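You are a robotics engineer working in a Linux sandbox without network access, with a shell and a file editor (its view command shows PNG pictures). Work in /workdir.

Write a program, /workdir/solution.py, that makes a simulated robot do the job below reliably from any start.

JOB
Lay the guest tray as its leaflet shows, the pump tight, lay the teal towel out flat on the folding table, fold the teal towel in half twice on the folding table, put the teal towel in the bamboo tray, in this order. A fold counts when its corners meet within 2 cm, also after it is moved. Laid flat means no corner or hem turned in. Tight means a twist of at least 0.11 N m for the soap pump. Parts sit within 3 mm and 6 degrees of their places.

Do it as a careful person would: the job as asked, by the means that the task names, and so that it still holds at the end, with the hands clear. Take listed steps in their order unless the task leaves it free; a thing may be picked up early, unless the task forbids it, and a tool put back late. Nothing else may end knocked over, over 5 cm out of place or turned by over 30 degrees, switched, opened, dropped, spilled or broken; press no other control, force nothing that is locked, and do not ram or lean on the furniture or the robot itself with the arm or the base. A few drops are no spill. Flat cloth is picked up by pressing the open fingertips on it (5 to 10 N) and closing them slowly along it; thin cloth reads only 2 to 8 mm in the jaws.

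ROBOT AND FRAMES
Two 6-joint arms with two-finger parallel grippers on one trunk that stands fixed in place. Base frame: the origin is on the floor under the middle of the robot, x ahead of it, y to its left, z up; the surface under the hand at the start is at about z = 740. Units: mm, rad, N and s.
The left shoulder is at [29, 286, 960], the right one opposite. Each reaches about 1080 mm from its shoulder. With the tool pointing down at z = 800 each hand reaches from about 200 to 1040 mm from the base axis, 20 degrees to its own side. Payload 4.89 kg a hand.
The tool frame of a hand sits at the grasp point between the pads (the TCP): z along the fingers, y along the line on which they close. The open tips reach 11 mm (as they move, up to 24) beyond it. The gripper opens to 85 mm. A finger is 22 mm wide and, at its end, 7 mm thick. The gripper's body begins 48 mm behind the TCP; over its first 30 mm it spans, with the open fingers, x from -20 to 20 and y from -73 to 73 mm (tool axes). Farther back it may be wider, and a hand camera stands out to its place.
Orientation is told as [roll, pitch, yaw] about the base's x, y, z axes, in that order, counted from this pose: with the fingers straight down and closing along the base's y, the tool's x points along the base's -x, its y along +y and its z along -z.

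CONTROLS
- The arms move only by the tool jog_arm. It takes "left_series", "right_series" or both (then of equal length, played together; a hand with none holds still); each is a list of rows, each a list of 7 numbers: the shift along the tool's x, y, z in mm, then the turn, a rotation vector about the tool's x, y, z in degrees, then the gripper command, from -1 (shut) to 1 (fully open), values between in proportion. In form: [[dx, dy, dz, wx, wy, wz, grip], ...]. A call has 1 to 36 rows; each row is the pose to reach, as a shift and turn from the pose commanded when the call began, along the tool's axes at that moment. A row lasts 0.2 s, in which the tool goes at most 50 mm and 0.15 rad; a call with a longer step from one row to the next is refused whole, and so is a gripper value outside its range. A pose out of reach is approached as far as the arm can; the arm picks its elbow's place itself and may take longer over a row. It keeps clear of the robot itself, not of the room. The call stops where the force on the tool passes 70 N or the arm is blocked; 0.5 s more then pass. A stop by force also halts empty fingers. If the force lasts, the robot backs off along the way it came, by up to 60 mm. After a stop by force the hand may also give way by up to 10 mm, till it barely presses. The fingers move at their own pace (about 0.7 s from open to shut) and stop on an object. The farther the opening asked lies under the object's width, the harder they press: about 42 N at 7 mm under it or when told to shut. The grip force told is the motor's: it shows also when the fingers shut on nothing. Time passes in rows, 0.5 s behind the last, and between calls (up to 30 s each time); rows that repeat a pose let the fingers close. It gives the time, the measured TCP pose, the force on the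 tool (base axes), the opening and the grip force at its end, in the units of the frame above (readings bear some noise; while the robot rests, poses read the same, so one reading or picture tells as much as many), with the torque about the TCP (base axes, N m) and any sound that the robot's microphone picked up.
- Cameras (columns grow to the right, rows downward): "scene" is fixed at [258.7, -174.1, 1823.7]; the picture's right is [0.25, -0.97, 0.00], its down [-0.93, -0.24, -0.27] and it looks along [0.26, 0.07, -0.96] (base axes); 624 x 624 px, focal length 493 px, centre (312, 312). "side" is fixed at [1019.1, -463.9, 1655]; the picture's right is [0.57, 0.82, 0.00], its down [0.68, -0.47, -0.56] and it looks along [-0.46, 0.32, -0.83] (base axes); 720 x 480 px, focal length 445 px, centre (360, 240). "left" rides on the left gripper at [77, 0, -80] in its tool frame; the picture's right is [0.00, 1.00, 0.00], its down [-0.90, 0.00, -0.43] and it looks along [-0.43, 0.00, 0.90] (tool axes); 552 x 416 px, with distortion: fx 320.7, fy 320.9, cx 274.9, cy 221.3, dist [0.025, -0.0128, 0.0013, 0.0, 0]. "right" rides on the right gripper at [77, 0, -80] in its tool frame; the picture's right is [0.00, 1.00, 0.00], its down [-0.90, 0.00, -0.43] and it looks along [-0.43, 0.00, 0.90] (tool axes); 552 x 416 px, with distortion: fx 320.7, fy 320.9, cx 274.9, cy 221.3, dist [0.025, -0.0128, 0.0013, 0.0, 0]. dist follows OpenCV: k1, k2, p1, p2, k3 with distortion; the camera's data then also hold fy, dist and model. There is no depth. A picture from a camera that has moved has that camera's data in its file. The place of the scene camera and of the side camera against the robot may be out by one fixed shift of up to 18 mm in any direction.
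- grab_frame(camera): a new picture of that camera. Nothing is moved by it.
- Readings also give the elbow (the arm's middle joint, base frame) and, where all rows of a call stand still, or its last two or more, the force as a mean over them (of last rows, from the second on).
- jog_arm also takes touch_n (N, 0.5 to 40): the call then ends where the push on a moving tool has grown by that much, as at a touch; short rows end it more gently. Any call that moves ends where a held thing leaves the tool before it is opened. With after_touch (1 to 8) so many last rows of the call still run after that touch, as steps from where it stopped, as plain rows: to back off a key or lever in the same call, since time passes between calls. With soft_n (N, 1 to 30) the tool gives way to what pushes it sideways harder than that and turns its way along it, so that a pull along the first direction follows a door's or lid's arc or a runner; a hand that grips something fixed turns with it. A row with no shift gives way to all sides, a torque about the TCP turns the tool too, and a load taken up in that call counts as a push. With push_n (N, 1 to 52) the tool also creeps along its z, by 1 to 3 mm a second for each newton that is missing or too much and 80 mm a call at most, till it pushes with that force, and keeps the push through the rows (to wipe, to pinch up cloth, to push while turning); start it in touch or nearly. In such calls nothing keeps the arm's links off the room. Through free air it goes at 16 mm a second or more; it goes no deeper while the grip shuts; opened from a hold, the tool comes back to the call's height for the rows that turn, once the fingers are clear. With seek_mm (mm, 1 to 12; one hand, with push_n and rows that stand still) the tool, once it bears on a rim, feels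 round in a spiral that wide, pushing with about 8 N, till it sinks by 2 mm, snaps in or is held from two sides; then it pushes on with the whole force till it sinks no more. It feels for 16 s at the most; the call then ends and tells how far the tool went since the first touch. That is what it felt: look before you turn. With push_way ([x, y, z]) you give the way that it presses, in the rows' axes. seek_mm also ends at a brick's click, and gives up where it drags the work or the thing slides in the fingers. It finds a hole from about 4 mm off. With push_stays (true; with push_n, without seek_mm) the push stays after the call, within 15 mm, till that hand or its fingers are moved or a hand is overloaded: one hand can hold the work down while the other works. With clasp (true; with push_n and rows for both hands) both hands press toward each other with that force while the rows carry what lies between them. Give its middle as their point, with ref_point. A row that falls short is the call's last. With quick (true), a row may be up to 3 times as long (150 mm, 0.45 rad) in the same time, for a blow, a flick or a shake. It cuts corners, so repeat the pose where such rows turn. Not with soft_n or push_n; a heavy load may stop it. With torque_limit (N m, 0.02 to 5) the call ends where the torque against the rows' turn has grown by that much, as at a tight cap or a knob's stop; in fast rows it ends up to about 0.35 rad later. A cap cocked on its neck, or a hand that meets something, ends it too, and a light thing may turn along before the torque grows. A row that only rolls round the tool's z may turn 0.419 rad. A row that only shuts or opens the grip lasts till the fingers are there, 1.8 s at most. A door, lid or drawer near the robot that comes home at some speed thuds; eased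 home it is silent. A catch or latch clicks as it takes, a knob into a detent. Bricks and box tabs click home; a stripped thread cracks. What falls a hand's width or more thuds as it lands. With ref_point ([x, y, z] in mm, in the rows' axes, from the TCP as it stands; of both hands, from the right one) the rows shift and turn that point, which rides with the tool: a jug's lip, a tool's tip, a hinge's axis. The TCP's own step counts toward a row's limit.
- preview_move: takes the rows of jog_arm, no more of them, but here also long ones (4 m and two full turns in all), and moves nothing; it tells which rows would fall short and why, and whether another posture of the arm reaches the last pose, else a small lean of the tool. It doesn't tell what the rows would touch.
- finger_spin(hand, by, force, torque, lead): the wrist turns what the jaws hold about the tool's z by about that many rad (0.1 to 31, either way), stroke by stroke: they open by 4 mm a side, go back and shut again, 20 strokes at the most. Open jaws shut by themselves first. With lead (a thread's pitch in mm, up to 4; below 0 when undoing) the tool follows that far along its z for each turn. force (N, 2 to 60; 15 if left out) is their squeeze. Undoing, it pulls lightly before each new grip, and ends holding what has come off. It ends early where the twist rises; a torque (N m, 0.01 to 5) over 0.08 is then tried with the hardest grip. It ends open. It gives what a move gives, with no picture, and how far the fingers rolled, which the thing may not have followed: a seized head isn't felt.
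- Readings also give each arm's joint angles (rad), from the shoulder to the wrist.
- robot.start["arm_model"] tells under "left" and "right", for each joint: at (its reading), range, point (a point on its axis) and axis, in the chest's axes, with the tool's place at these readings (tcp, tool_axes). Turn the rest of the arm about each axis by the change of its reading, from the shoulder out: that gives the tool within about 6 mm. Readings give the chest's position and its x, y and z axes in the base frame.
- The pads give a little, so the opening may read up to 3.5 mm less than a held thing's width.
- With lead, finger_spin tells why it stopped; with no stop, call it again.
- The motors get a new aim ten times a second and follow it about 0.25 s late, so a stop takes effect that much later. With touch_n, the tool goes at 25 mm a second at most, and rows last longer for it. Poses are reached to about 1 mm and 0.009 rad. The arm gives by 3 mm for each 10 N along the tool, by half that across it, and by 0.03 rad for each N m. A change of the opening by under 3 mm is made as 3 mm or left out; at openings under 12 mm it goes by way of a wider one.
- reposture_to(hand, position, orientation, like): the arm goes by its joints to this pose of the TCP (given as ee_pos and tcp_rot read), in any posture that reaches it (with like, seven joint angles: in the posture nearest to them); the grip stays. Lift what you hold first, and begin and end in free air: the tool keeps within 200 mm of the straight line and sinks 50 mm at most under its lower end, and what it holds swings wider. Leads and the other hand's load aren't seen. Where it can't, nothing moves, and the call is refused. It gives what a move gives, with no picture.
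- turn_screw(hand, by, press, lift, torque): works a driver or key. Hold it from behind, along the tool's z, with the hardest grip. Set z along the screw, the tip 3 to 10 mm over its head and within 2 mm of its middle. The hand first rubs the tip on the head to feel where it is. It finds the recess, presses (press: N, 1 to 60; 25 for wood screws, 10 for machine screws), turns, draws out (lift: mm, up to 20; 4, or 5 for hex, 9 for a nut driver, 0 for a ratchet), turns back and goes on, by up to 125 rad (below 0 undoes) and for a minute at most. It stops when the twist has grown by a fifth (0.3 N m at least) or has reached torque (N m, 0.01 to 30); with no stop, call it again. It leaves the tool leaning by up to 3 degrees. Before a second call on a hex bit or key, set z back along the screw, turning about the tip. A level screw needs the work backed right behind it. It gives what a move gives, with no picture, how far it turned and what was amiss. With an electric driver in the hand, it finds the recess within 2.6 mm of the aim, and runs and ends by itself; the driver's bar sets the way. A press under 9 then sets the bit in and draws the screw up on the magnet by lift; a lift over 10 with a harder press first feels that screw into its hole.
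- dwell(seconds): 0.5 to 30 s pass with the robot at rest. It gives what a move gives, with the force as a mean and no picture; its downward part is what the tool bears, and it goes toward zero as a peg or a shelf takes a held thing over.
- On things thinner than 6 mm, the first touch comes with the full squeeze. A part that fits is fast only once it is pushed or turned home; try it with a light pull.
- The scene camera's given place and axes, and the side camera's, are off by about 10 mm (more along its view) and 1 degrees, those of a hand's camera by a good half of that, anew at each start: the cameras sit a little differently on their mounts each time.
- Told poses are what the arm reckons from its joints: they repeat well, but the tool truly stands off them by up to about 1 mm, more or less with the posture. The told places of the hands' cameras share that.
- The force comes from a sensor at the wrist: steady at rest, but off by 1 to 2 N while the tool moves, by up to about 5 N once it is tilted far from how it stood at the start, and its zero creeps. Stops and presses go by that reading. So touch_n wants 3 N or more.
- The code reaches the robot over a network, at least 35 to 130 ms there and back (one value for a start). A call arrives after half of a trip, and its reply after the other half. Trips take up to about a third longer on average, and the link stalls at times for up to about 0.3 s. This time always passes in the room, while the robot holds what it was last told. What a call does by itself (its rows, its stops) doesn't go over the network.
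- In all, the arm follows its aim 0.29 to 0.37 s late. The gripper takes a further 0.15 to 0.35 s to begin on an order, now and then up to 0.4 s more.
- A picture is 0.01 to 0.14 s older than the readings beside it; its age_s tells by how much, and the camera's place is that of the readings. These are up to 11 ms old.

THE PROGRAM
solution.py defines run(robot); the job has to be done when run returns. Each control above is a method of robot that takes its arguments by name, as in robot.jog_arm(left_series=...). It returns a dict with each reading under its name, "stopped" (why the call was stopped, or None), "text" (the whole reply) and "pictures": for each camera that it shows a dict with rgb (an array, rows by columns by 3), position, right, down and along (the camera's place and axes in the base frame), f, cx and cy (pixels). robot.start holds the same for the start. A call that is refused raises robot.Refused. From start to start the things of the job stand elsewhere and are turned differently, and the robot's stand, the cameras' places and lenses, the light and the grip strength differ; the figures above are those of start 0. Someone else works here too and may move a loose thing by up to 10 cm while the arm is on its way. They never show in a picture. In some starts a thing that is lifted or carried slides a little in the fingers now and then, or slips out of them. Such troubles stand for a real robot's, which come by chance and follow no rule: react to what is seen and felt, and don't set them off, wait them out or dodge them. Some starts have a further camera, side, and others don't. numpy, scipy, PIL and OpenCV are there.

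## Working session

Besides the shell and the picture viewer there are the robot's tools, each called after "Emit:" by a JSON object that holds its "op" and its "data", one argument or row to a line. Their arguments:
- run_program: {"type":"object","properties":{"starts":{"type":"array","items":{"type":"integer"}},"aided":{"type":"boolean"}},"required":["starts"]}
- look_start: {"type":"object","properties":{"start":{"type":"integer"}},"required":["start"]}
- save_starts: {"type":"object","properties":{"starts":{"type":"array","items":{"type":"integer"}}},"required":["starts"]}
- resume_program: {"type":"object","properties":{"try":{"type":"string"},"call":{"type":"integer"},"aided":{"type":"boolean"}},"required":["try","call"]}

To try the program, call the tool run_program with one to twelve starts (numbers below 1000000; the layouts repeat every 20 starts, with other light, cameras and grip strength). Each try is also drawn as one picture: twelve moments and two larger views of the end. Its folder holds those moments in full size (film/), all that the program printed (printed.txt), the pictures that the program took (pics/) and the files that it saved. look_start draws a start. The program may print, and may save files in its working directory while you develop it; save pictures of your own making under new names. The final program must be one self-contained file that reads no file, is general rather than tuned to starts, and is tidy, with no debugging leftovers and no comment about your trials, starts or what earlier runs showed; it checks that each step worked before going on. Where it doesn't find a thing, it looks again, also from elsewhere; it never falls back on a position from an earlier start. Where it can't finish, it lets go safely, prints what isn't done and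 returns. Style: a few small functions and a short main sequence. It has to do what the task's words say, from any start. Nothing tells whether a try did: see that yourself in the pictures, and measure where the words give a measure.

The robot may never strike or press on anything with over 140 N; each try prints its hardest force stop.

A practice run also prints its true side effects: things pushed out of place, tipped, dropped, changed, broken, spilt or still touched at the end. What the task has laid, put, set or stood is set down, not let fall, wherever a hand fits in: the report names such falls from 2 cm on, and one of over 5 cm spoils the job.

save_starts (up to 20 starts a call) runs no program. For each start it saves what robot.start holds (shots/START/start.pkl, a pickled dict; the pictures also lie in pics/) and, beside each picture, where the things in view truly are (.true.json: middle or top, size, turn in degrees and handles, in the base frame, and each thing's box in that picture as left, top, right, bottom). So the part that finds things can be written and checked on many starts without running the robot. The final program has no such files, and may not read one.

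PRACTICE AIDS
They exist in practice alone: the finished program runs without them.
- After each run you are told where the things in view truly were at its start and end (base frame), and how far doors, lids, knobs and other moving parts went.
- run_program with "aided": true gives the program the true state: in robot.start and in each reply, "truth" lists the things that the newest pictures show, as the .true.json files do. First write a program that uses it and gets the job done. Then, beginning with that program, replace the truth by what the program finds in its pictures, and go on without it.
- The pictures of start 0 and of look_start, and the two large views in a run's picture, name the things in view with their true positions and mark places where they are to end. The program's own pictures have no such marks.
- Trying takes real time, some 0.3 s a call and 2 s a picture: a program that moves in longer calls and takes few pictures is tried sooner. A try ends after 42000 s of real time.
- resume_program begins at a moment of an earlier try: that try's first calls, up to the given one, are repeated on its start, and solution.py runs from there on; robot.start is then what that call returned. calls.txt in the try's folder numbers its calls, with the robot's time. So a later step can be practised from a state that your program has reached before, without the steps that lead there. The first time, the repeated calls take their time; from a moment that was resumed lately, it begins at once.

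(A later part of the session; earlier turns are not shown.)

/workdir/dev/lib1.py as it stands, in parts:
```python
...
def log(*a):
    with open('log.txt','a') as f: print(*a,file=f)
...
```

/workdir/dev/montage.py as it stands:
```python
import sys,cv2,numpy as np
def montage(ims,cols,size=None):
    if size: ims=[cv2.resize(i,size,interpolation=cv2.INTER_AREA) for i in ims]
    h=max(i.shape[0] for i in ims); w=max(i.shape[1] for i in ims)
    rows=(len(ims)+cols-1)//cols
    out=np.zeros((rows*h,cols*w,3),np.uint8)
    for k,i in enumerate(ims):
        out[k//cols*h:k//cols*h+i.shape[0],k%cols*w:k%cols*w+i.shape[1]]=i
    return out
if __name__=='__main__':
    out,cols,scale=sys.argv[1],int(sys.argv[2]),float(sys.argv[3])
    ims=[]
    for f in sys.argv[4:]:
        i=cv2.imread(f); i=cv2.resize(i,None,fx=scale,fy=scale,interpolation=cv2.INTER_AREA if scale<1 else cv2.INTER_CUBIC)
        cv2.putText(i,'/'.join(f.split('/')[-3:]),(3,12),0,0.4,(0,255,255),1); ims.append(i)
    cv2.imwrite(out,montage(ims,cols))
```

Emit:
{"op": "run_program", "data": {
  "starts": [101,103,104,105,106,109,110,113,114,116,117,112],
  "aided": true
}}

```text
start 101: the program ran to its end; ended at 26 s after 27 calls; force stops 0; side effects: none; picture: runs/008_start101/film.png
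truly, at the start (base frame, mm): bamboo tray middle [641.0, -248.0, 750.0], turned -90.0 degrees; square soap bottle middle [674.0, 443.0, 788.0], turned -90.0 degrees; soap dish middle [589.0, 408.0, 757.0], turned -90.0 degrees; guest soap middle [512.0, 407.0, 755.0], turned -90.0 degrees; soap pump middle [465.0, 342.0, 769.0], turned 43.0 degrees; teal towel middle [681.0, 30.0, 764.0], its own corners [[700.0, 43.0, 743.0], [793.0, 69.0, 751.0], [671.0, -39.0, 763.0], [541.0, 83.0, 743.0]], 23% lying open; folding table top [840.0, -180.0, 740.0], turned -90.0 degrees; bamboo tray top [595.0, -248.0, 745.0], turned -90.0 degrees; soap things tray middle [594.0, 408.0, 773.0], turned -90.0 degrees
truly, at the end (base frame, mm): bamboo tray middle [641.0, -248.0, 750.0], turned -90.0 degrees; square soap bottle middle [674.0, 443.0, 788.0], turned -90.0 degrees; soap dish middle [589.0, 408.0, 757.0], turned -90.0 degrees; guest soap middle [512.0, 407.0, 755.0], turned -90.0 degrees; soap pump middle [465.0, 342.0, 769.0], turned 43.0 degrees; teal towel middle [681.0, 30.0, 764.0], its own corners [[700.0, 43.0, 743.0], [793.0, 69.0, 751.0], [671.0, -39.0, 763.0], [541.0, 83.0, 743.0]], 23% lying open; folding table top [840.0, -180.0, 740.0], turned -90.0 degrees; bamboo tray top [595.0, -248.0, 745.0], turned -90.0 degrees; soap things tray middle [594.0, 408.0, 773.0], turned -90.0 degrees; guest tray leaflet middle [1029.0, 28.0, 873.0], turned -102.0 degrees

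start 103: the program ran to its end; ended at 26 s after 27 calls; force stops 0; side effects: none; picture: runs/008_start103/film.png
truly, at the start (base frame, mm): bamboo tray middle [552.0, -538.0, 750.0], turned -103.0 degrees; square soap bottle middle [579.0, 249.0, 788.0], turned -88.0 degrees; soap dish middle [495.0, 211.0, 757.0], turned -88.0 degrees; guest soap middle [418.0, 209.0, 755.0], turned -88.0 degrees; soap pump middle [561.0, 100.0, 751.0], turned -106.0 degrees; teal towel middle [532.0, -57.0, 761.0], its own corners [[549.0, -54.0, 743.0], [646.0, -55.0, 751.0], [513.0, -12.0, 774.0], [406.0, 32.0, 743.0]], 25% lying open; folding table top [740.0, -380.0, 740.0], turned -90.0 degrees; bamboo tray top [507.0, -527.0, 745.0], turned -103.0 degrees; soap things tray middle [500.0, 212.0, 773.0], turned -88.0 degrees; guest tray leaflet middle [938.0, -193.0, 873.0], turned -93.0 degrees
truly, at the end (base frame, mm): bamboo tray middle [552.0, -538.0, 750.0], turned -103.0 degrees; square soap bottle middle [579.0, 249.0, 788.0], turned -88.0 degrees; soap dish middle [495.0, 211.0, 757.0], turned -88.0 degrees; guest soap middle [418.0, 209.0, 755.0], turned -88.0 degrees; soap pump middle [561.0, 100.0, 751.0], turned -106.0 degrees; teal towel middle [532.0, -57.0, 761.0], its own corners [[549.0, -54.0, 743.0], [646.0, -55.0, 751.0], [513.0, -12.0, 774.0], [406.0, 32.0, 743.0]], 25% lying open; folding table top [740.0, -380.0, 740.0], turned -90.0 degrees; bamboo tray top [507.0, -527.0, 745.0], turned -103.0 degrees; soap things tray middle [500.0, 212.0, 773.0], turned -88.0 degrees; yellow t-shirt middle [783.0, -951.0, 772.0], its own corners (two of the hem, then the upper outer ends) [[704.0, -955.0, 741.0], [776.0, -947.0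, 741.0], [832.0, -1050.0, 741.0], [728.0, -874.0, 741.0]], the middle of its top edge [867.0, -974.0, 745.0], 21% lying open

start 104: the program ran to its end; ended at 27 s after 27 calls; force stops 0; side effects: none; picture: runs/008_start104/film.png
truly, at the start (base frame, mm): bamboo tray middle [552.0, -265.0, 750.0], turned -95.0 degrees; square soap bottle middle [580.0, 321.0, 788.0], turned -94.0 degrees; soap dish middle [493.0, 292.0, 757.0], turned -94.0 degrees; guest soap middle [416.0, 297.0, 755.0], turned -94.0 degrees; soap pump middle [390.0, 370.0, 764.0], turned -37.0 degrees; teal towel middle [578.0, 13.0, 764.0], its own corners [[597.0, 23.0, 743.0], [695.0, 42.0, 754.0], [600.0, -65.0, 788.0], [443.0, 81.0, 743.0]], 23% lying open; folding table top [740.0, -280.0, 740.0], turned -90.0 degrees; bamboo tray top [506.0, -261.0, 745.0], turned -95.0 degrees; soap things tray middle [498.0, 291.0, 773.0], turned -94.0 degrees; guest tray leaflet middle [872.0, -69.0, 873.0], turned -84.0 degrees
truly, at the end (base frame, mm): bamboo tray middle [552.0, -265.0, 750.0], turned -95.0 degrees; square soap bottle middle [580.0, 321.0, 788.0], turned -94.0 degrees; soap dish middle [493.0, 292.0, 757.0], turned -94.0 degrees; guest soap middle [416.0, 297.0, 755.0], turned -94.0 degrees; soap pump middle [390.0, 370.0, 764.0], turned -37.0 degrees; teal towel middle [578.0, 13.0, 764.0], its own corners [[597.0, 23.0, 743.0], [695.0, 42.0, 754.0], [600.0, -65.0, 788.0], [443.0, 81.0, 743.0]], 23% lying open; folding table top [740.0, -280.0, 740.0], turned -90.0 degrees; bamboo tray top [506.0, -261.0, 745.0], turned -95.0 degrees; soap things tray middle [498.0, 291.0, 773.0], turned -94.0 degrees; guest tray leaflet middle [872.0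, -69.0, 873.0], turned -84.0 degrees

start 105: the program ran to its end; ended at 28 s after 27 calls; force stops 0; side effects: none; picture: runs/008_start105/film.png
truly, at the start (base frame, mm): bamboo tray middle [512.0, -409.0, 750.0], turned -72.0 degrees; square soap bottle middle [516.0, 247.0, 788.0], turned -89.0 degrees; soap dish middle [432.0, 211.0, 757.0], turned -89.0 degrees; guest soap middle [355.0, 209.0, 755.0], turned -89.0 degrees; soap pump middle [440.0, 295.0, 752.0], turned -165.0 degrees; teal towel middle [503.0, -156.0, 763.0], its own corners [[525.0, -144.0, 743.0], [618.0, -119.0, 754.0], [506.0, -240.0, 768.0], [369.0, -94.0, 743.0]], 24% lying open; folding table top [690.0, -380.0, 740.0], turned -90.0 degrees; bamboo tray top [469.0, -423.0, 745.0], turned -72.0 degrees; guest tray leaflet middle [879.0, -168.0, 873.0], turned -81.0 degrees; soap things tray middle [437.0, 211.0, 773.0], turned -89.0 degrees
truly, at the end (base frame, mm): bamboo tray middle [512.0, -409.0, 750.0], turned -72.0 degrees; square soap bottle middle [516.0, 247.0, 788.0], turned -89.0 degrees; soap dish middle [432.0, 211.0, 757.0], turned -89.0 degrees; guest soap middle [355.0, 209.0, 755.0], turned -89.0 degrees; soap pump middle [440.0, 295.0, 752.0], turned -165.0 degrees; teal towel middle [503.0, -156.0, 763.0], its own corners [[525.0, -144.0, 743.0], [618.0, -119.0, 754.0], [506.0, -240.0, 768.0], [369.0, -94.0, 743.0]], 24% lying open; folding table top [690.0, -380.0, 740.0], turned -90.0 degrees; bamboo tray top [469.0, -423.0, 745.0], turned -72.0 degrees; soap things tray middle [437.0, 211.0, 773.0], turned -89.0 degrees; guest tray leaflet middle [879.0, -168.0, 873.0], turned -81.0 degrees

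start 106: the program ran to its end; ended at 27 s after 27 calls; force stops 0; side effects: none; picture: runs/008_start106/film.png
truly, at the start (base frame, mm): bamboo tray middle [458.0, -281.0, 750.0], turned -67.0 degrees; square soap bottle middle [471.0, 373.0, 788.0], turned -90.0 degrees; soap dish middle [386.0, 338.0, 757.0], turned -90.0 degrees; guest soap middle [309.0, 337.0, 755.0], turned -90.0 degrees; soap pump middle [463.0, 303.0, 801.0], turned -90.0 degrees; teal towel middle [455.0, 84.0, 761.0], its own corners [[472.0, 89.0, 743.0], [575.0, 89.0, 754.0], [423.0, 119.0, 780.0], [326.0, 177.0, 743.0]], 24% lying open; folding table top [640.0, -230.0, 740.0], turned -90.0 degrees; bamboo tray top [416.0, -299.0, 745.0], turned -67.0 degrees; guest tray leaflet middle [772.0, -28.0, 873.0], turned -91.0 degrees; soap things tray middle [391.0, 338.0, 773.0], turned -90.0 degrees
truly, at the end (base frame, mm): bamboo tray middle [458.0, -281.0, 750.0], turned -67.0 degrees; square soap bottle middle [471.0, 373.0, 788.0], turned -90.0 degrees; soap dish middle [386.0, 338.0, 757.0], turned -90.0 degrees; guest soap middle [309.0, 337.0, 755.0], turned -90.0 degrees; soap pump middle [463.0, 303.0, 801.0], turned -90.0 degrees; teal towel middle [455.0, 84.0, 761.0], its own corners [[472.0, 89.0, 743.0], [575.0, 89.0, 754.0], [423.0, 119.0, 780.0], [326.0, 177.0, 743.0]], 24% lying open; folding table top [640.0, -230.0, 740.0], turned -90.0 degrees; bamboo tray top [416.0, -299.0, 745.0], turned -67.0 degrees; soap things tray middle [391.0, 338.0, 773.0], turned -90.0 degrees; guest tray leaflet middle [772.0, -28.0, 873.0], turned -91.0 degrees

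start 109: the program ran to its end; ended at 26 s after 27 calls; force stops 0; side effects: none; picture: runs/008_start109/film.png
truly, at the start (base frame, mm): bamboo tray middle [488.0, -331.0, 750.0], turned -79.0 degrees; square soap bottle middle [525.0, 402.0, 788.0], turned -93.0 degrees; soap dish middle [439.0, 372.0, 757.0], turned -93.0 degrees; guest soap middle [362.0, 375.0, 755.0], turned -93.0 degrees; soap pump middle [496.0, 294.0, 771.0], turned -126.0 degrees; teal towel middle [495.0, 67.0, 762.0], its own corners [[514.0, 72.0, 743.0], [614.0, 75.0, 754.0], [448.0, 101.0, 784.0], [375.0, 160.0, 743.0]], 23% lying open; folding table top [690.0, -230.0, 740.0], turned -90.0 degrees; bamboo tray top [443.0, -339.0, 745.0], turned -79.0 degrees; soap things tray middle [444.0, 371.0, 773.0], turned -93.0 degrees; guest tray leaflet middle [846.0, -35.0, 873.0], turned -86.0 degrees
truly, at the end (base frame, mm): bamboo tray middle [488.0, -331.0, 750.0], turned -79.0 degrees; square soap bottle middle [525.0, 402.0, 788.0], turned -93.0 degrees; soap dish middle [439.0, 372.0, 757.0], turned -93.0 degrees; guest soap middle [362.0, 375.0, 755.0], turned -93.0 degrees; soap pump middle [496.0, 294.0, 771.0], turned -126.0 degrees; teal towel middle [495.0, 67.0, 762.0], its own corners [[514.0, 72.0, 743.0], [614.0, 75.0, 754.0], [448.0, 101.0, 784.0], [375.0, 160.0, 743.0]], 23% lying open; folding table top [690.0, -230.0, 740.0], turned -90.0 degrees; bamboo tray top [443.0, -339.0, 745.0], turned -79.0 degrees; soap things tray middle [444.0, 371.0, 773.0], turned -93.0 degrees; guest tray leaflet middle [846.0, -35.0, 873.0], turned -86.0 degrees

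start 110: the program ran to its end; ended at 25 s after 27 calls; force stops 0; side effects: none; picture: runs/008_start110/film.png
truly, at the start (base frame, mm): bamboo tray middle [568.0, -358.0, 750.0], turned -83.0 degrees; square soap bottle middle [572.0, 416.0, 788.0], turned -91.0 degrees; soap dish middle [486.0, 383.0, 757.0], turned -91.0 degrees; guest soap middle [409.0, 384.0, 755.0], turned -91.0 degrees; soap pump middle [358.0, 326.0, 768.0], turned 60.0 degrees; teal towel middle [575.0, 21.0, 761.0], its own corners [[593.0, 26.0, 743.0], [689.0, 51.0, 754.0], [540.0, 47.0, 778.0], [436.0, 93.0, 743.0]], 25% lying open; folding table top [740.0, -230.0, 740.0], turned -90.0 degrees; bamboo tray top [522.0, -363.0, 745.0], turned -83.0 degrees; soap things tray middle [491.0, 382.0, 773.0], turned -91.0 degrees; guest tray leaflet middle [925.0, -31.0, 873.0], turned -100.0 degrees
truly, at the end (base frame, mm): bamboo tray middle [568.0, -358.0, 750.0], turned -83.0 degrees; square soap bottle middle [572.0, 416.0, 788.0], turned -91.0 degrees; soap dish middle [486.0, 383.0, 757.0], turned -91.0 degrees; guest soap middle [409.0, 384.0, 755.0], turned -91.0 degrees; soap pump middle [358.0, 326.0, 768.0], turned 60.0 degrees; teal towel middle [575.0, 21.0, 761.0], its own corners [[593.0, 26.0, 743.0], [689.0, 51.0, 754.0], [540.0, 47.0, 778.0], [436.0, 93.0, 743.0]], 25% lying open; folding table top [740.0, -230.0, 740.0], turned -90.0 degrees; bamboo tray top [522.0, -363.0, 745.0], turned -83.0 degrees; soap things tray middle [491.0, 382.0, 773.0], turned -91.0 degrees; guest tray leaflet middle [925.0, -31.0, 873.0], turned -100.0 degrees

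start 113: the program ran to its end; ended at 26 s after 27 calls; force stops 0; side effects: none; picture: runs/008_start113/film.png
truly, at the start (base frame, mm): bamboo tray middle [632.0, -351.0, 750.0], turned -93.0 degrees; square soap bottle middle [685.0, 298.0, 788.0], turned -89.0 degrees; soap dish middle [601.0, 261.0, 757.0], turned -89.0 degrees; guest soap middle [524.0, 260.0, 755.0], turned -89.0 degrees; soap pump middle [448.0, 303.0, 751.0], turned 173.0 degrees; teal towel middle [662.0, -31.0, 762.0], its own corners [[682.0, -26.0, 743.0], [782.0, -23.0, 752.0], [614.0, 7.0, 788.0], [544.0, 60.0, 743.0]], 24% lying open; folding table top [840.0, -330.0, 740.0], turned -90.0 degrees; bamboo tray top [586.0, -349.0, 745.0], turned -93.0 degrees; soap things tray middle [606.0, 262.0, 773.0], turned -89.0 degrees
truly, at the end (base frame, mm): bamboo tray middle [632.0, -351.0, 750.0], turned -93.0 degrees; square soap bottle middle [685.0, 298.0, 788.0], turned -89.0 degrees; soap dish middle [601.0, 261.0, 757.0], turned -89.0 degrees; guest soap middle [524.0, 260.0, 755.0], turned -89.0 degrees; soap pump middle [448.0, 303.0, 751.0], turned 173.0 degrees; teal towel middle [662.0, -31.0, 762.0], its own corners [[682.0, -26.0, 743.0], [782.0, -23.0, 752.0], [614.0, 7.0, 788.0], [544.0, 60.0, 743.0]], 24% lying open; folding table top [840.0, -330.0, 740.0], turned -90.0 degrees; bamboo tray top [586.0, -349.0, 745.0], turned -93.0 degrees; soap things tray middle [606.0, 262.0, 773.0], turned -89.0 degrees; guest tray leaflet middle [1021.0, -127.0, 873.0], turned -91.0 degrees

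start 114: the program ran to its end; ended at 25 s after 27 calls; force stops 0; side effects: none; picture: runs/008_start114/film.png
truly, at the start (base frame, mm): bamboo tray middle [565.0, -374.0, 750.0], turned -109.0 degrees; square soap bottle middle [586.0, 375.0, 788.0], turned -89.0 degrees; soap dish middle [501.0, 339.0, 757.0], turned -89.0 degrees; guest soap middle [424.0, 338.0, 755.0], turned -89.0 degrees; soap pump middle [524.0, 271.0, 764.0], turned 84.0 degrees; teal towel middle [568.0, -29.0, 761.0], its own corners [[586.0, -24.0, 743.0], [686.0, -4.0, 754.0], [533.0, 1.0, 778.0], [428.0, 43.0, 743.0]], 24% lying open; folding table top [740.0, -280.0, 740.0], turned -90.0 degrees; bamboo tray top [522.0, -359.0, 745.0], turned -109.0 degrees; soap things tray middle [506.0, 339.0, 773.0], turned -89.0 degrees
truly, at the end (base frame, mm): bamboo tray middle [565.0, -374.0, 750.0], turned -109.0 degrees; square soap bottle middle [586.0, 375.0, 788.0], turned -89.0 degrees; soap dish middle [501.0, 339.0, 757.0], turned -89.0 degrees; guest soap middle [424.0, 338.0, 755.0], turned -89.0 degrees; soap pump middle [524.0, 271.0, 764.0], turned 84.0 degrees; teal towel middle [568.0, -29.0, 761.0], its own corners [[586.0, -24.0, 743.0], [686.0, -4.0, 754.0], [533.0, 1.0, 778.0], [428.0, 43.0, 743.0]], 24% lying open; folding table top [740.0, -280.0, 740.0], turned -90.0 degrees; bamboo tray top [522.0, -359.0, 745.0], turned -109.0 degrees; soap things tray middle [506.0, 339.0, 773.0], turned -89.0 degrees; guest tray leaflet middle [925.0, -87.0, 873.0], turned -93.0 degrees

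start 116: the program ran to its end; ended at 28 s after 27 calls; force stops 0; side effects: none; picture: runs/008_start116/film.png
truly, at the start (base frame, mm): bamboo tray middle [517.0, -446.0, 750.0], turned -74.0 degrees; square soap bottle middle [520.0, 291.0, 788.0], turned -93.0 degrees; soap dish middle [434.0, 260.0, 757.0], turned -93.0 degrees; guest soap middle [357.0, 263.0, 755.0], turned -93.0 degrees; soap pump middle [367.0, 316.0, 770.0], turned -70.0 degrees; teal towel middle [491.0, 14.0, 761.0], its own corners [[510.0, 18.0, 742.0], [611.0, 30.0, 755.0], [455.0, 44.0, 780.0], [359.0, 92.0, 743.0]], 24% lying open; folding table top [690.0, -280.0, 740.0], turned -90.0 degrees; bamboo tray top [473.0, -459.0, 745.0], turned -74.0 degrees; soap things tray middle [439.0, 260.0, 773.0], turned -93.0 degrees; guest tray leaflet middle [871.0, -71.0, 873.0], turned -89.0 degrees
truly, at the end (base frame, mm): bamboo tray middle [517.0, -446.0, 750.0], turned -74.0 degrees; square soap bottle middle [520.0, 291.0, 788.0], turned -93.0 degrees; soap dish middle [434.0, 260.0, 757.0], turned -93.0 degrees; guest soap middle [357.0, 263.0, 755.0], turned -93.0 degrees; soap pump middle [367.0, 316.0, 770.0], turned -70.0 degrees; teal towel middle [491.0, 14.0, 761.0], its own corners [[510.0, 18.0, 742.0], [611.0, 30.0, 755.0], [455.0, 44.0, 780.0], [359.0, 92.0, 743.0]], 24% lying open; folding table top [690.0, -280.0, 740.0], turned -90.0 degrees; bamboo tray top [473.0, -459.0, 745.0], turned -74.0 degrees; soap things tray middle [439.0, 260.0, 773.0], turned -93.0 degrees; guest tray leaflet middle [871.0, -71.0, 873.0], turned -89.0 degrees

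start 117: the program ran to its end; ended at 26 s after 27 calls; force stops 0; side effects: none; picture: runs/008_start117/film.png
truly, at the start (base frame, mm): bamboo tray middle [515.0, -355.0, 750.0], turned -99.0 degrees; square soap bottle middle [528.0, 334.0, 788.0], turned -100.0 degrees; soap dish middle [438.0, 313.0, 757.0], turned -100.0 degrees; guest soap middle [362.0, 326.0, 755.0], turned -100.0 degrees; soap pump middle [381.0, 243.0, 768.0], turned 128.0 degrees; teal towel middle [506.0, -14.0, 765.0], its own corners [[528.0, -1.0, 743.0], [625.0, 20.0, 755.0], [526.0, -94.0, 785.0], [372.0, 50.0, 743.0]], 23% lying open; folding table top [690.0, -280.0, 740.0], turned -90.0 degrees; bamboo tray top [470.0, -348.0, 745.0], turned -99.0 degrees; soap things tray middle [443.0, 312.0, 773.0], turned -100.0 degrees; guest tray leaflet middle [876.0, -79.0, 873.0], turned -97.0 degrees
truly, at the end (base frame, mm): bamboo tray middle [515.0, -355.0, 750.0], turned -99.0 degrees; square soap bottle middle [528.0, 334.0, 788.0], turned -100.0 degrees; soap dish middle [438.0, 313.0, 757.0], turned -100.0 degrees; guest soap middle [362.0, 326.0, 755.0], turned -100.0 degrees; soap pump middle [381.0, 243.0, 768.0], turned 128.0 degrees; teal towel middle [506.0, -14.0, 765.0], its own corners [[528.0, -1.0, 743.0], [625.0, 20.0, 755.0], [526.0, -94.0, 785.0], [372.0, 50.0, 743.0]], 23% lying open; folding table top [690.0, -280.0, 740.0], turned -90.0 degrees; bamboo tray top [470.0, -348.0, 745.0], turned -99.0 degrees; soap things tray middle [443.0, 312.0, 773.0], turned -100.0 degrees; guest tray leaflet middle [876.0, -79.0, 873.0], turned -97.0 degrees

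start 112: the program ran to its end; ended at 28 s after 27 calls; force stops 0; side effects: none; picture: runs/008_start112/film.png
truly, at the start (base frame, mm): bamboo tray middle [610.0, -301.0, 750.0], turned -66.0 degrees; square soap bottle middle [617.0, 405.0, 788.0], turned -87.0 degrees; soap dish middle [534.0, 365.0, 757.0], turned -87.0 degrees; guest soap middle [457.0, 361.0, 755.0], turned -87.0 degrees; soap pump middle [612.0, 335.0, 801.0], turned -87.0 degrees; teal towel middle [653.0, 56.0, 761.0], its own corners [[669.0, 63.0, 743.0], [767.0, 71.0, 753.0], [628.0, 90.0, 776.0], [525.0, 145.0, 743.0]], 25% lying open; folding table top [790.0, -230.0, 740.0], turned -90.0 degrees; bamboo tray top [568.0, -320.0, 745.0], turned -66.0 degrees; soap things tray middle [539.0, 366.0, 773.0], turned -87.0 degrees
truly, at the end (base frame, mm): bamboo tray middle [610.0, -301.0, 750.0], turned -66.0 degrees; square soap bottle middle [617.0, 405.0, 788.0], turned -87.0 degrees; soap dish middle [534.0, 365.0, 757.0], turned -87.0 degrees; guest soap middle [457.0, 361.0, 755.0], turned -87.0 degrees; soap pump middle [612.0, 335.0, 801.0], turned -87.0 degrees; teal towel middle [653.0, 56.0, 761.0], its own corners [[669.0, 63.0, 743.0], [767.0, 71.0, 753.0], [628.0, 90.0, 776.0], [525.0, 145.0, 743.0]], 25% lying open; folding table top [790.0, -230.0, 740.0], turned -90.0 degrees; bamboo tray top [568.0, -320.0, 745.0], turned -66.0 degrees; soap things tray middle [539.0, 366.0, 773.0], turned -87.0 degrees; guest tray leaflet middle [966.0, -26.0, 873.0], turned -84.0 degrees
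```

```bash
cd /workdir; cat runs/008*/log.txt; df -h . | tail -1; python3 dev/montage.py view/a.png 6 0.58 $(ls runs/008_start114/pics/*.png | grep -v /000_)
```

```text
/dev/vda        252G  1.9G   80G   3% /cat: 'runs/008*/log.txt': No such file or directory
```

View /workdir/view/a.png

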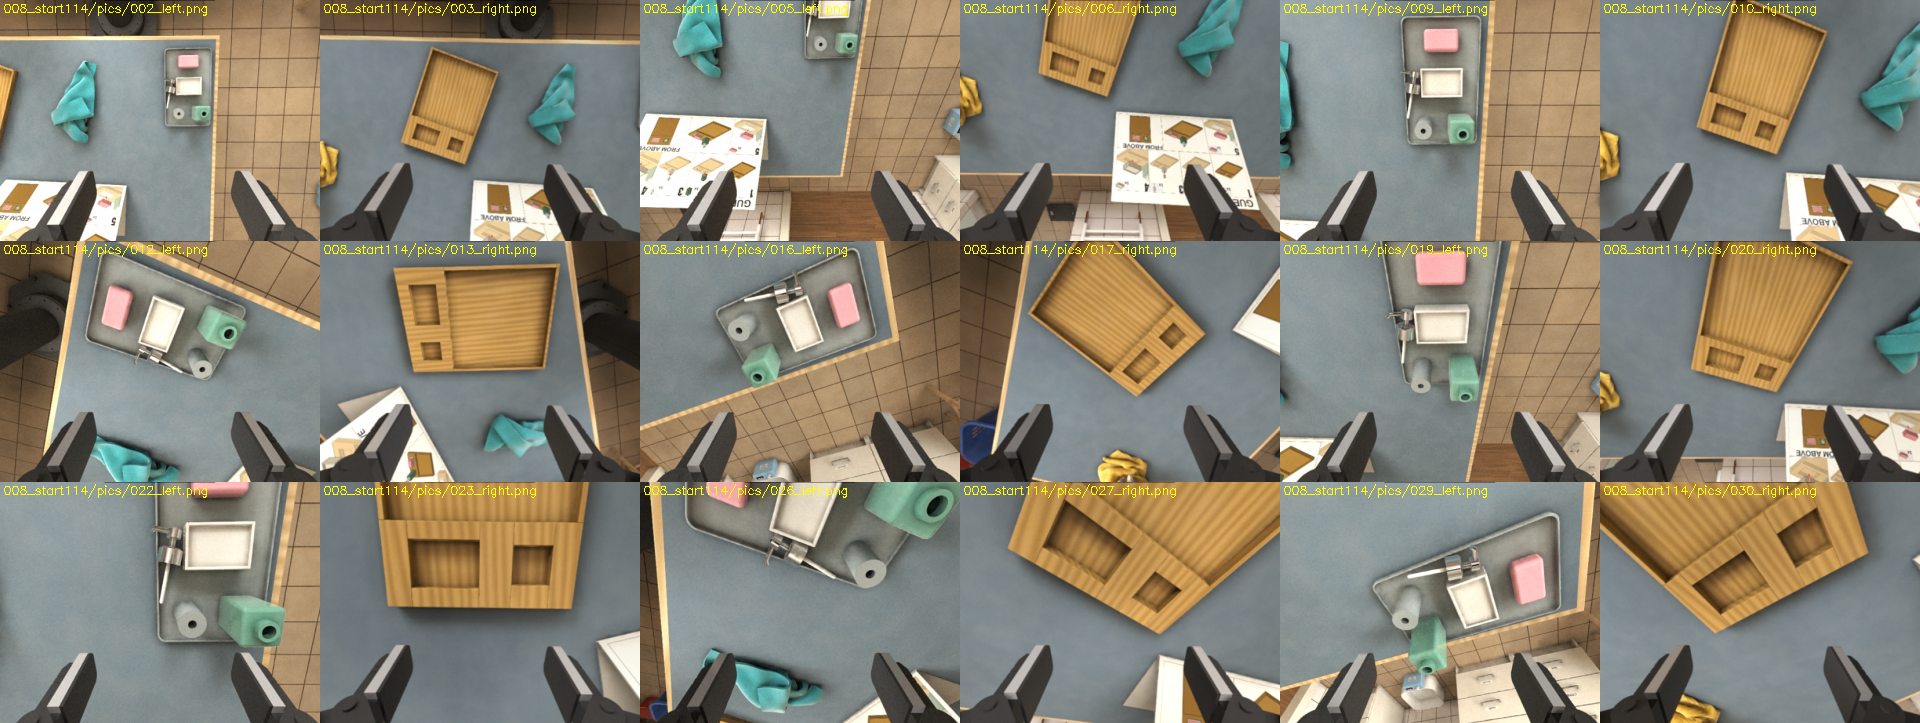

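```bash
cd /workdir
cat > dev/colors.py <<'E'
import pickle,glob,numpy as np,cv2
def proj(p,X):
    d=np.atleast_2d(X)-p['position']; x=d@p['right']/(d@p['along']); y=d@p['down']/(d@p['along'])
    r2=x*x+y*y;k=p['dist'];s=1+k[0]*r2+k[1]*r2*r2
    return np.c_[(x*s+2*k[2]*x*y)*p['f']+p['cx'],(y*s+k[2]*(r2+2*y*y))*p['fy']+p['cy']]
np.set_printoptions(precision=2,suppress=True,linewidth=220)
for f in sorted(glob.glob('runs/008*/data.pkl')):
    D=pickle.load(open(f,'rb')); T={}
    for d in D:
        for x in d['truth']: 
            if 'centre' in x: T[x['name']]=x
    for d in D[:2]:
        p=d['pic']; L=np.log(cv2.blur(p['rgb'].astype(np.float32),(3,3))+4); C=np.dstack([L[...,0]-L[...,1],L[...,2]-L[...,1],L.mean(2)])
        def at(X,r=3):
            u,v=proj(p,np.array(X,float))[0].astype(int)
            return np.median(C[max(v-r,0):v+r+1,max(u-r,0):u+r+1].reshape(-1,3),0) if 0<u<552 and 0<v<280 else np.full(3,np.nan)
        tw=T['teal towel']['centre']; di=np.array(T['soap dish']['centre'])
        t=at([tw[0],(tw[1]+di[1])/2+10,740],6) if d['hand']=='left' else at([tw[0]-150,tw[1]-100,740],6)
        o={'towel':at(tw,6)}
        if d['hand']=='left': o.update(soap=at(T['guest soap']['centre']),bottle=at(np.array(T['square soap bottle']['centre'])+[-12,-12,25],2),dish=at(di),stray=at(di+[-42,45,-12],2))
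        else: o.update(bamboo=at(T['bamboo tray']['centre'],6))
        print(f[14:17],d['hand'][0],t,' '.join(f'{k}{v-t}' for k,v in o.items()),p['f'],p['dist'][:2] if d['hand']=='right' else '')
E
python3 dev/colors.py; python3 dev/montage.py view/a.png 4 0.8 runs/008_start*/pics/002_left.png
```

```text
101 l [-0.1   0.06  5.03] towel[-0.5  -0.05 -0.47] soap[ 0.26 -0.01  0.42] bottle[-0.21 -0.17  0.11] dish[ 0.09 -0.06  0.52] stray[ 0.07 -0.06  0.13] 320.7 
101 r [-0.06  0.02  4.93] towel[-0.66 -0.02 -0.01] bamboo[ 0.32 -0.53  0.06] 320.7 [ 0.03 -0.01]
103 l [-0.05 -0.01  5.1 ] towel[-0.64 -0.03 -0.1 ] soap[ 0.17 -0.01  0.37] bottle[-0.14 -0.15  0.17] dish[ 0.07 -0.02  0.44] stray[ 0.09 -0.09 -0.01] 320.7 
103 r [-0.09  0.03  4.89] towel[-0.65 -0.03 -0.11] bamboo[ 0.31 -0.54  0.15] 320.7 [ 0.03 -0.01]
104 l [-0.08  0.05  4.98] towel[-0.6  -0.05 -0.24] soap[ 0.36 -0.02  0.36] bottle[-0.22 -0.19  0.05] dish[ 0.11 -0.08  0.49] stray[ 0.11 -0.1  -0.22] 320.7 
104 r [-0.06  0.04  4.78] towel[-0.65 -0.02  0.13] bamboo[ 0.33 -0.55  0.21] 320.7 [ 0.03 -0.01]
105 l [-0.09  0.05  5.  ] towel[-0.52 -0.06 -0.92] soap[ 0.31 -0.03  0.38] bottle[-0.11 -0.19  0.11] dish[ 0.11 -0.08  0.48] stray[ 0.09 -0.1   0.01] 320.7 
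105 r [-0.12  0.05  4.93] towel[-0.57 -0.07 -0.21] bamboo[ 0.34 -0.56  0.13] 320.7 [ 0.03 -0.01]
106 l [-0.13  0.04  5.03] towel[-0.65 -0.04 -0.03] soap[ 0.34 -0.02  0.39] bottle[-0.15 -0.17  0.12] dish[ 0.12 -0.08  0.5 ] stray[ 0.08 -0.09  0.03] 320.7 
106 r [-0.13  0.07  5.01] towel[-0.65 -0.04 -0.05] bamboo[ 0.32 -0.54  0.08] 320.7 [ 0.03 -0.01]
109 l [-0.06 -0.    5.05] towel[-0.65 -0.03  0.02] soap[ 0.25 -0.02  0.36] bottle[-0.18 -0.17  0.15] dish[ 0.06 -0.05  0.49] stray[ 0.08 -0.08  0.08] 320.7 
109 r [-0.07  0.04  5.05] towel[-0.64 -0.04 -0.06] bamboo[ 0.31 -0.53  0.03] 320.7 [ 0.03 -0.01]
110 l [-0.12  0.03  4.94] towel[-0.65 -0.03 -0.03] soap[ 0.34 -0.02  0.42] bottle[-0.19 -0.18  0.11] dish[ 0.12 -0.07  0.53] stray[ 0.08 -0.08  0.05] 320.7 
110 r [-0.14  0.05  4.96] towel[-0.63 -0.04 -0.11] bamboo[ 0.32 -0.55  0.08] 320.7 [ 0.03 -0.01]
112 l [-0.13  0.11  5.  ] towel[-0.66 -0.02  0.03] soap[ 0.35 -0.02  0.44] bottle[-0.22 -0.17  0.15] dish[ 0.14 -0.11  0.5 ] stray[ 0.08 -0.08  0.17] 320.7 
112 r [-0.12  0.11  5.01] towel[-0.57 -0.02  0.  ] bamboo[ 0.31 -0.51  0.04] 320.7 [ 0.03 -0.01]
113 l [-0.19  0.12  5.07] towel[-0.67 -0.04 -0.17] soap[ 0.35 -0.04  0.33] bottle[-0.23 -0.19 -0.01] dish[ 0.16 -0.1   0.42] stray[ 0.09 -0.09 -0.04] 320.7 
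113 r [-0.23  0.11  5.  ] towel[-0.65 -0.03  0.07] bamboo[ 0.34 -0.58  0.25] 320.7 [ 0.03 -0.01]
114 l [-0.07  0.01  5.1 ] towel[-0.64 -0.03 -0.06] soap[ 0.28 -0.02  0.31] bottle[-0.21 -0.19  0.05] dish[ 0.08 -0.05  0.44] stray[ 0.09 -0.1  -0.02] 320.7 
114 r [-0.06  0.01  4.75] towel[-0.6  -0.03  0.05] bamboo[ 0.32 -0.58  0.22] 320.7 [ 0.03 -0.01]
116 l [-0.1   0.03  5.1 ] towel[-0.64 -0.04 -0.07] soap[ 0.3  -0.03  0.32] bottle[-0.08 -0.15  0.07] dish[ 0.1  -0.06  0.44] stray[ 0.12 -0.1  -0.09] 320.7 
116 r [-0.11  0.02  5.02] towel[-0.65 -0.05 -0.1 ] bamboo[ 0.32 -0.54 -0.01] 320.7 [ 0.03 -0.01]
117 l [-0.08 -0.01  4.96] towel[-0.58 -0.05 -0.23] soap[ 0.48 -0.04  0.28] bottle[-0.12 -0.18 -0.01] dish[ 0.15 -0.12  0.43] stray[ 0.11 -0.12 -0.26] 320.7 
117 r [-0.07 -0.01  4.94] towel[-0.59 -0.05 -0.08] bamboo[ 0.35 -0.61  0.02] 320.7 [ 0.03 -0.01]
```

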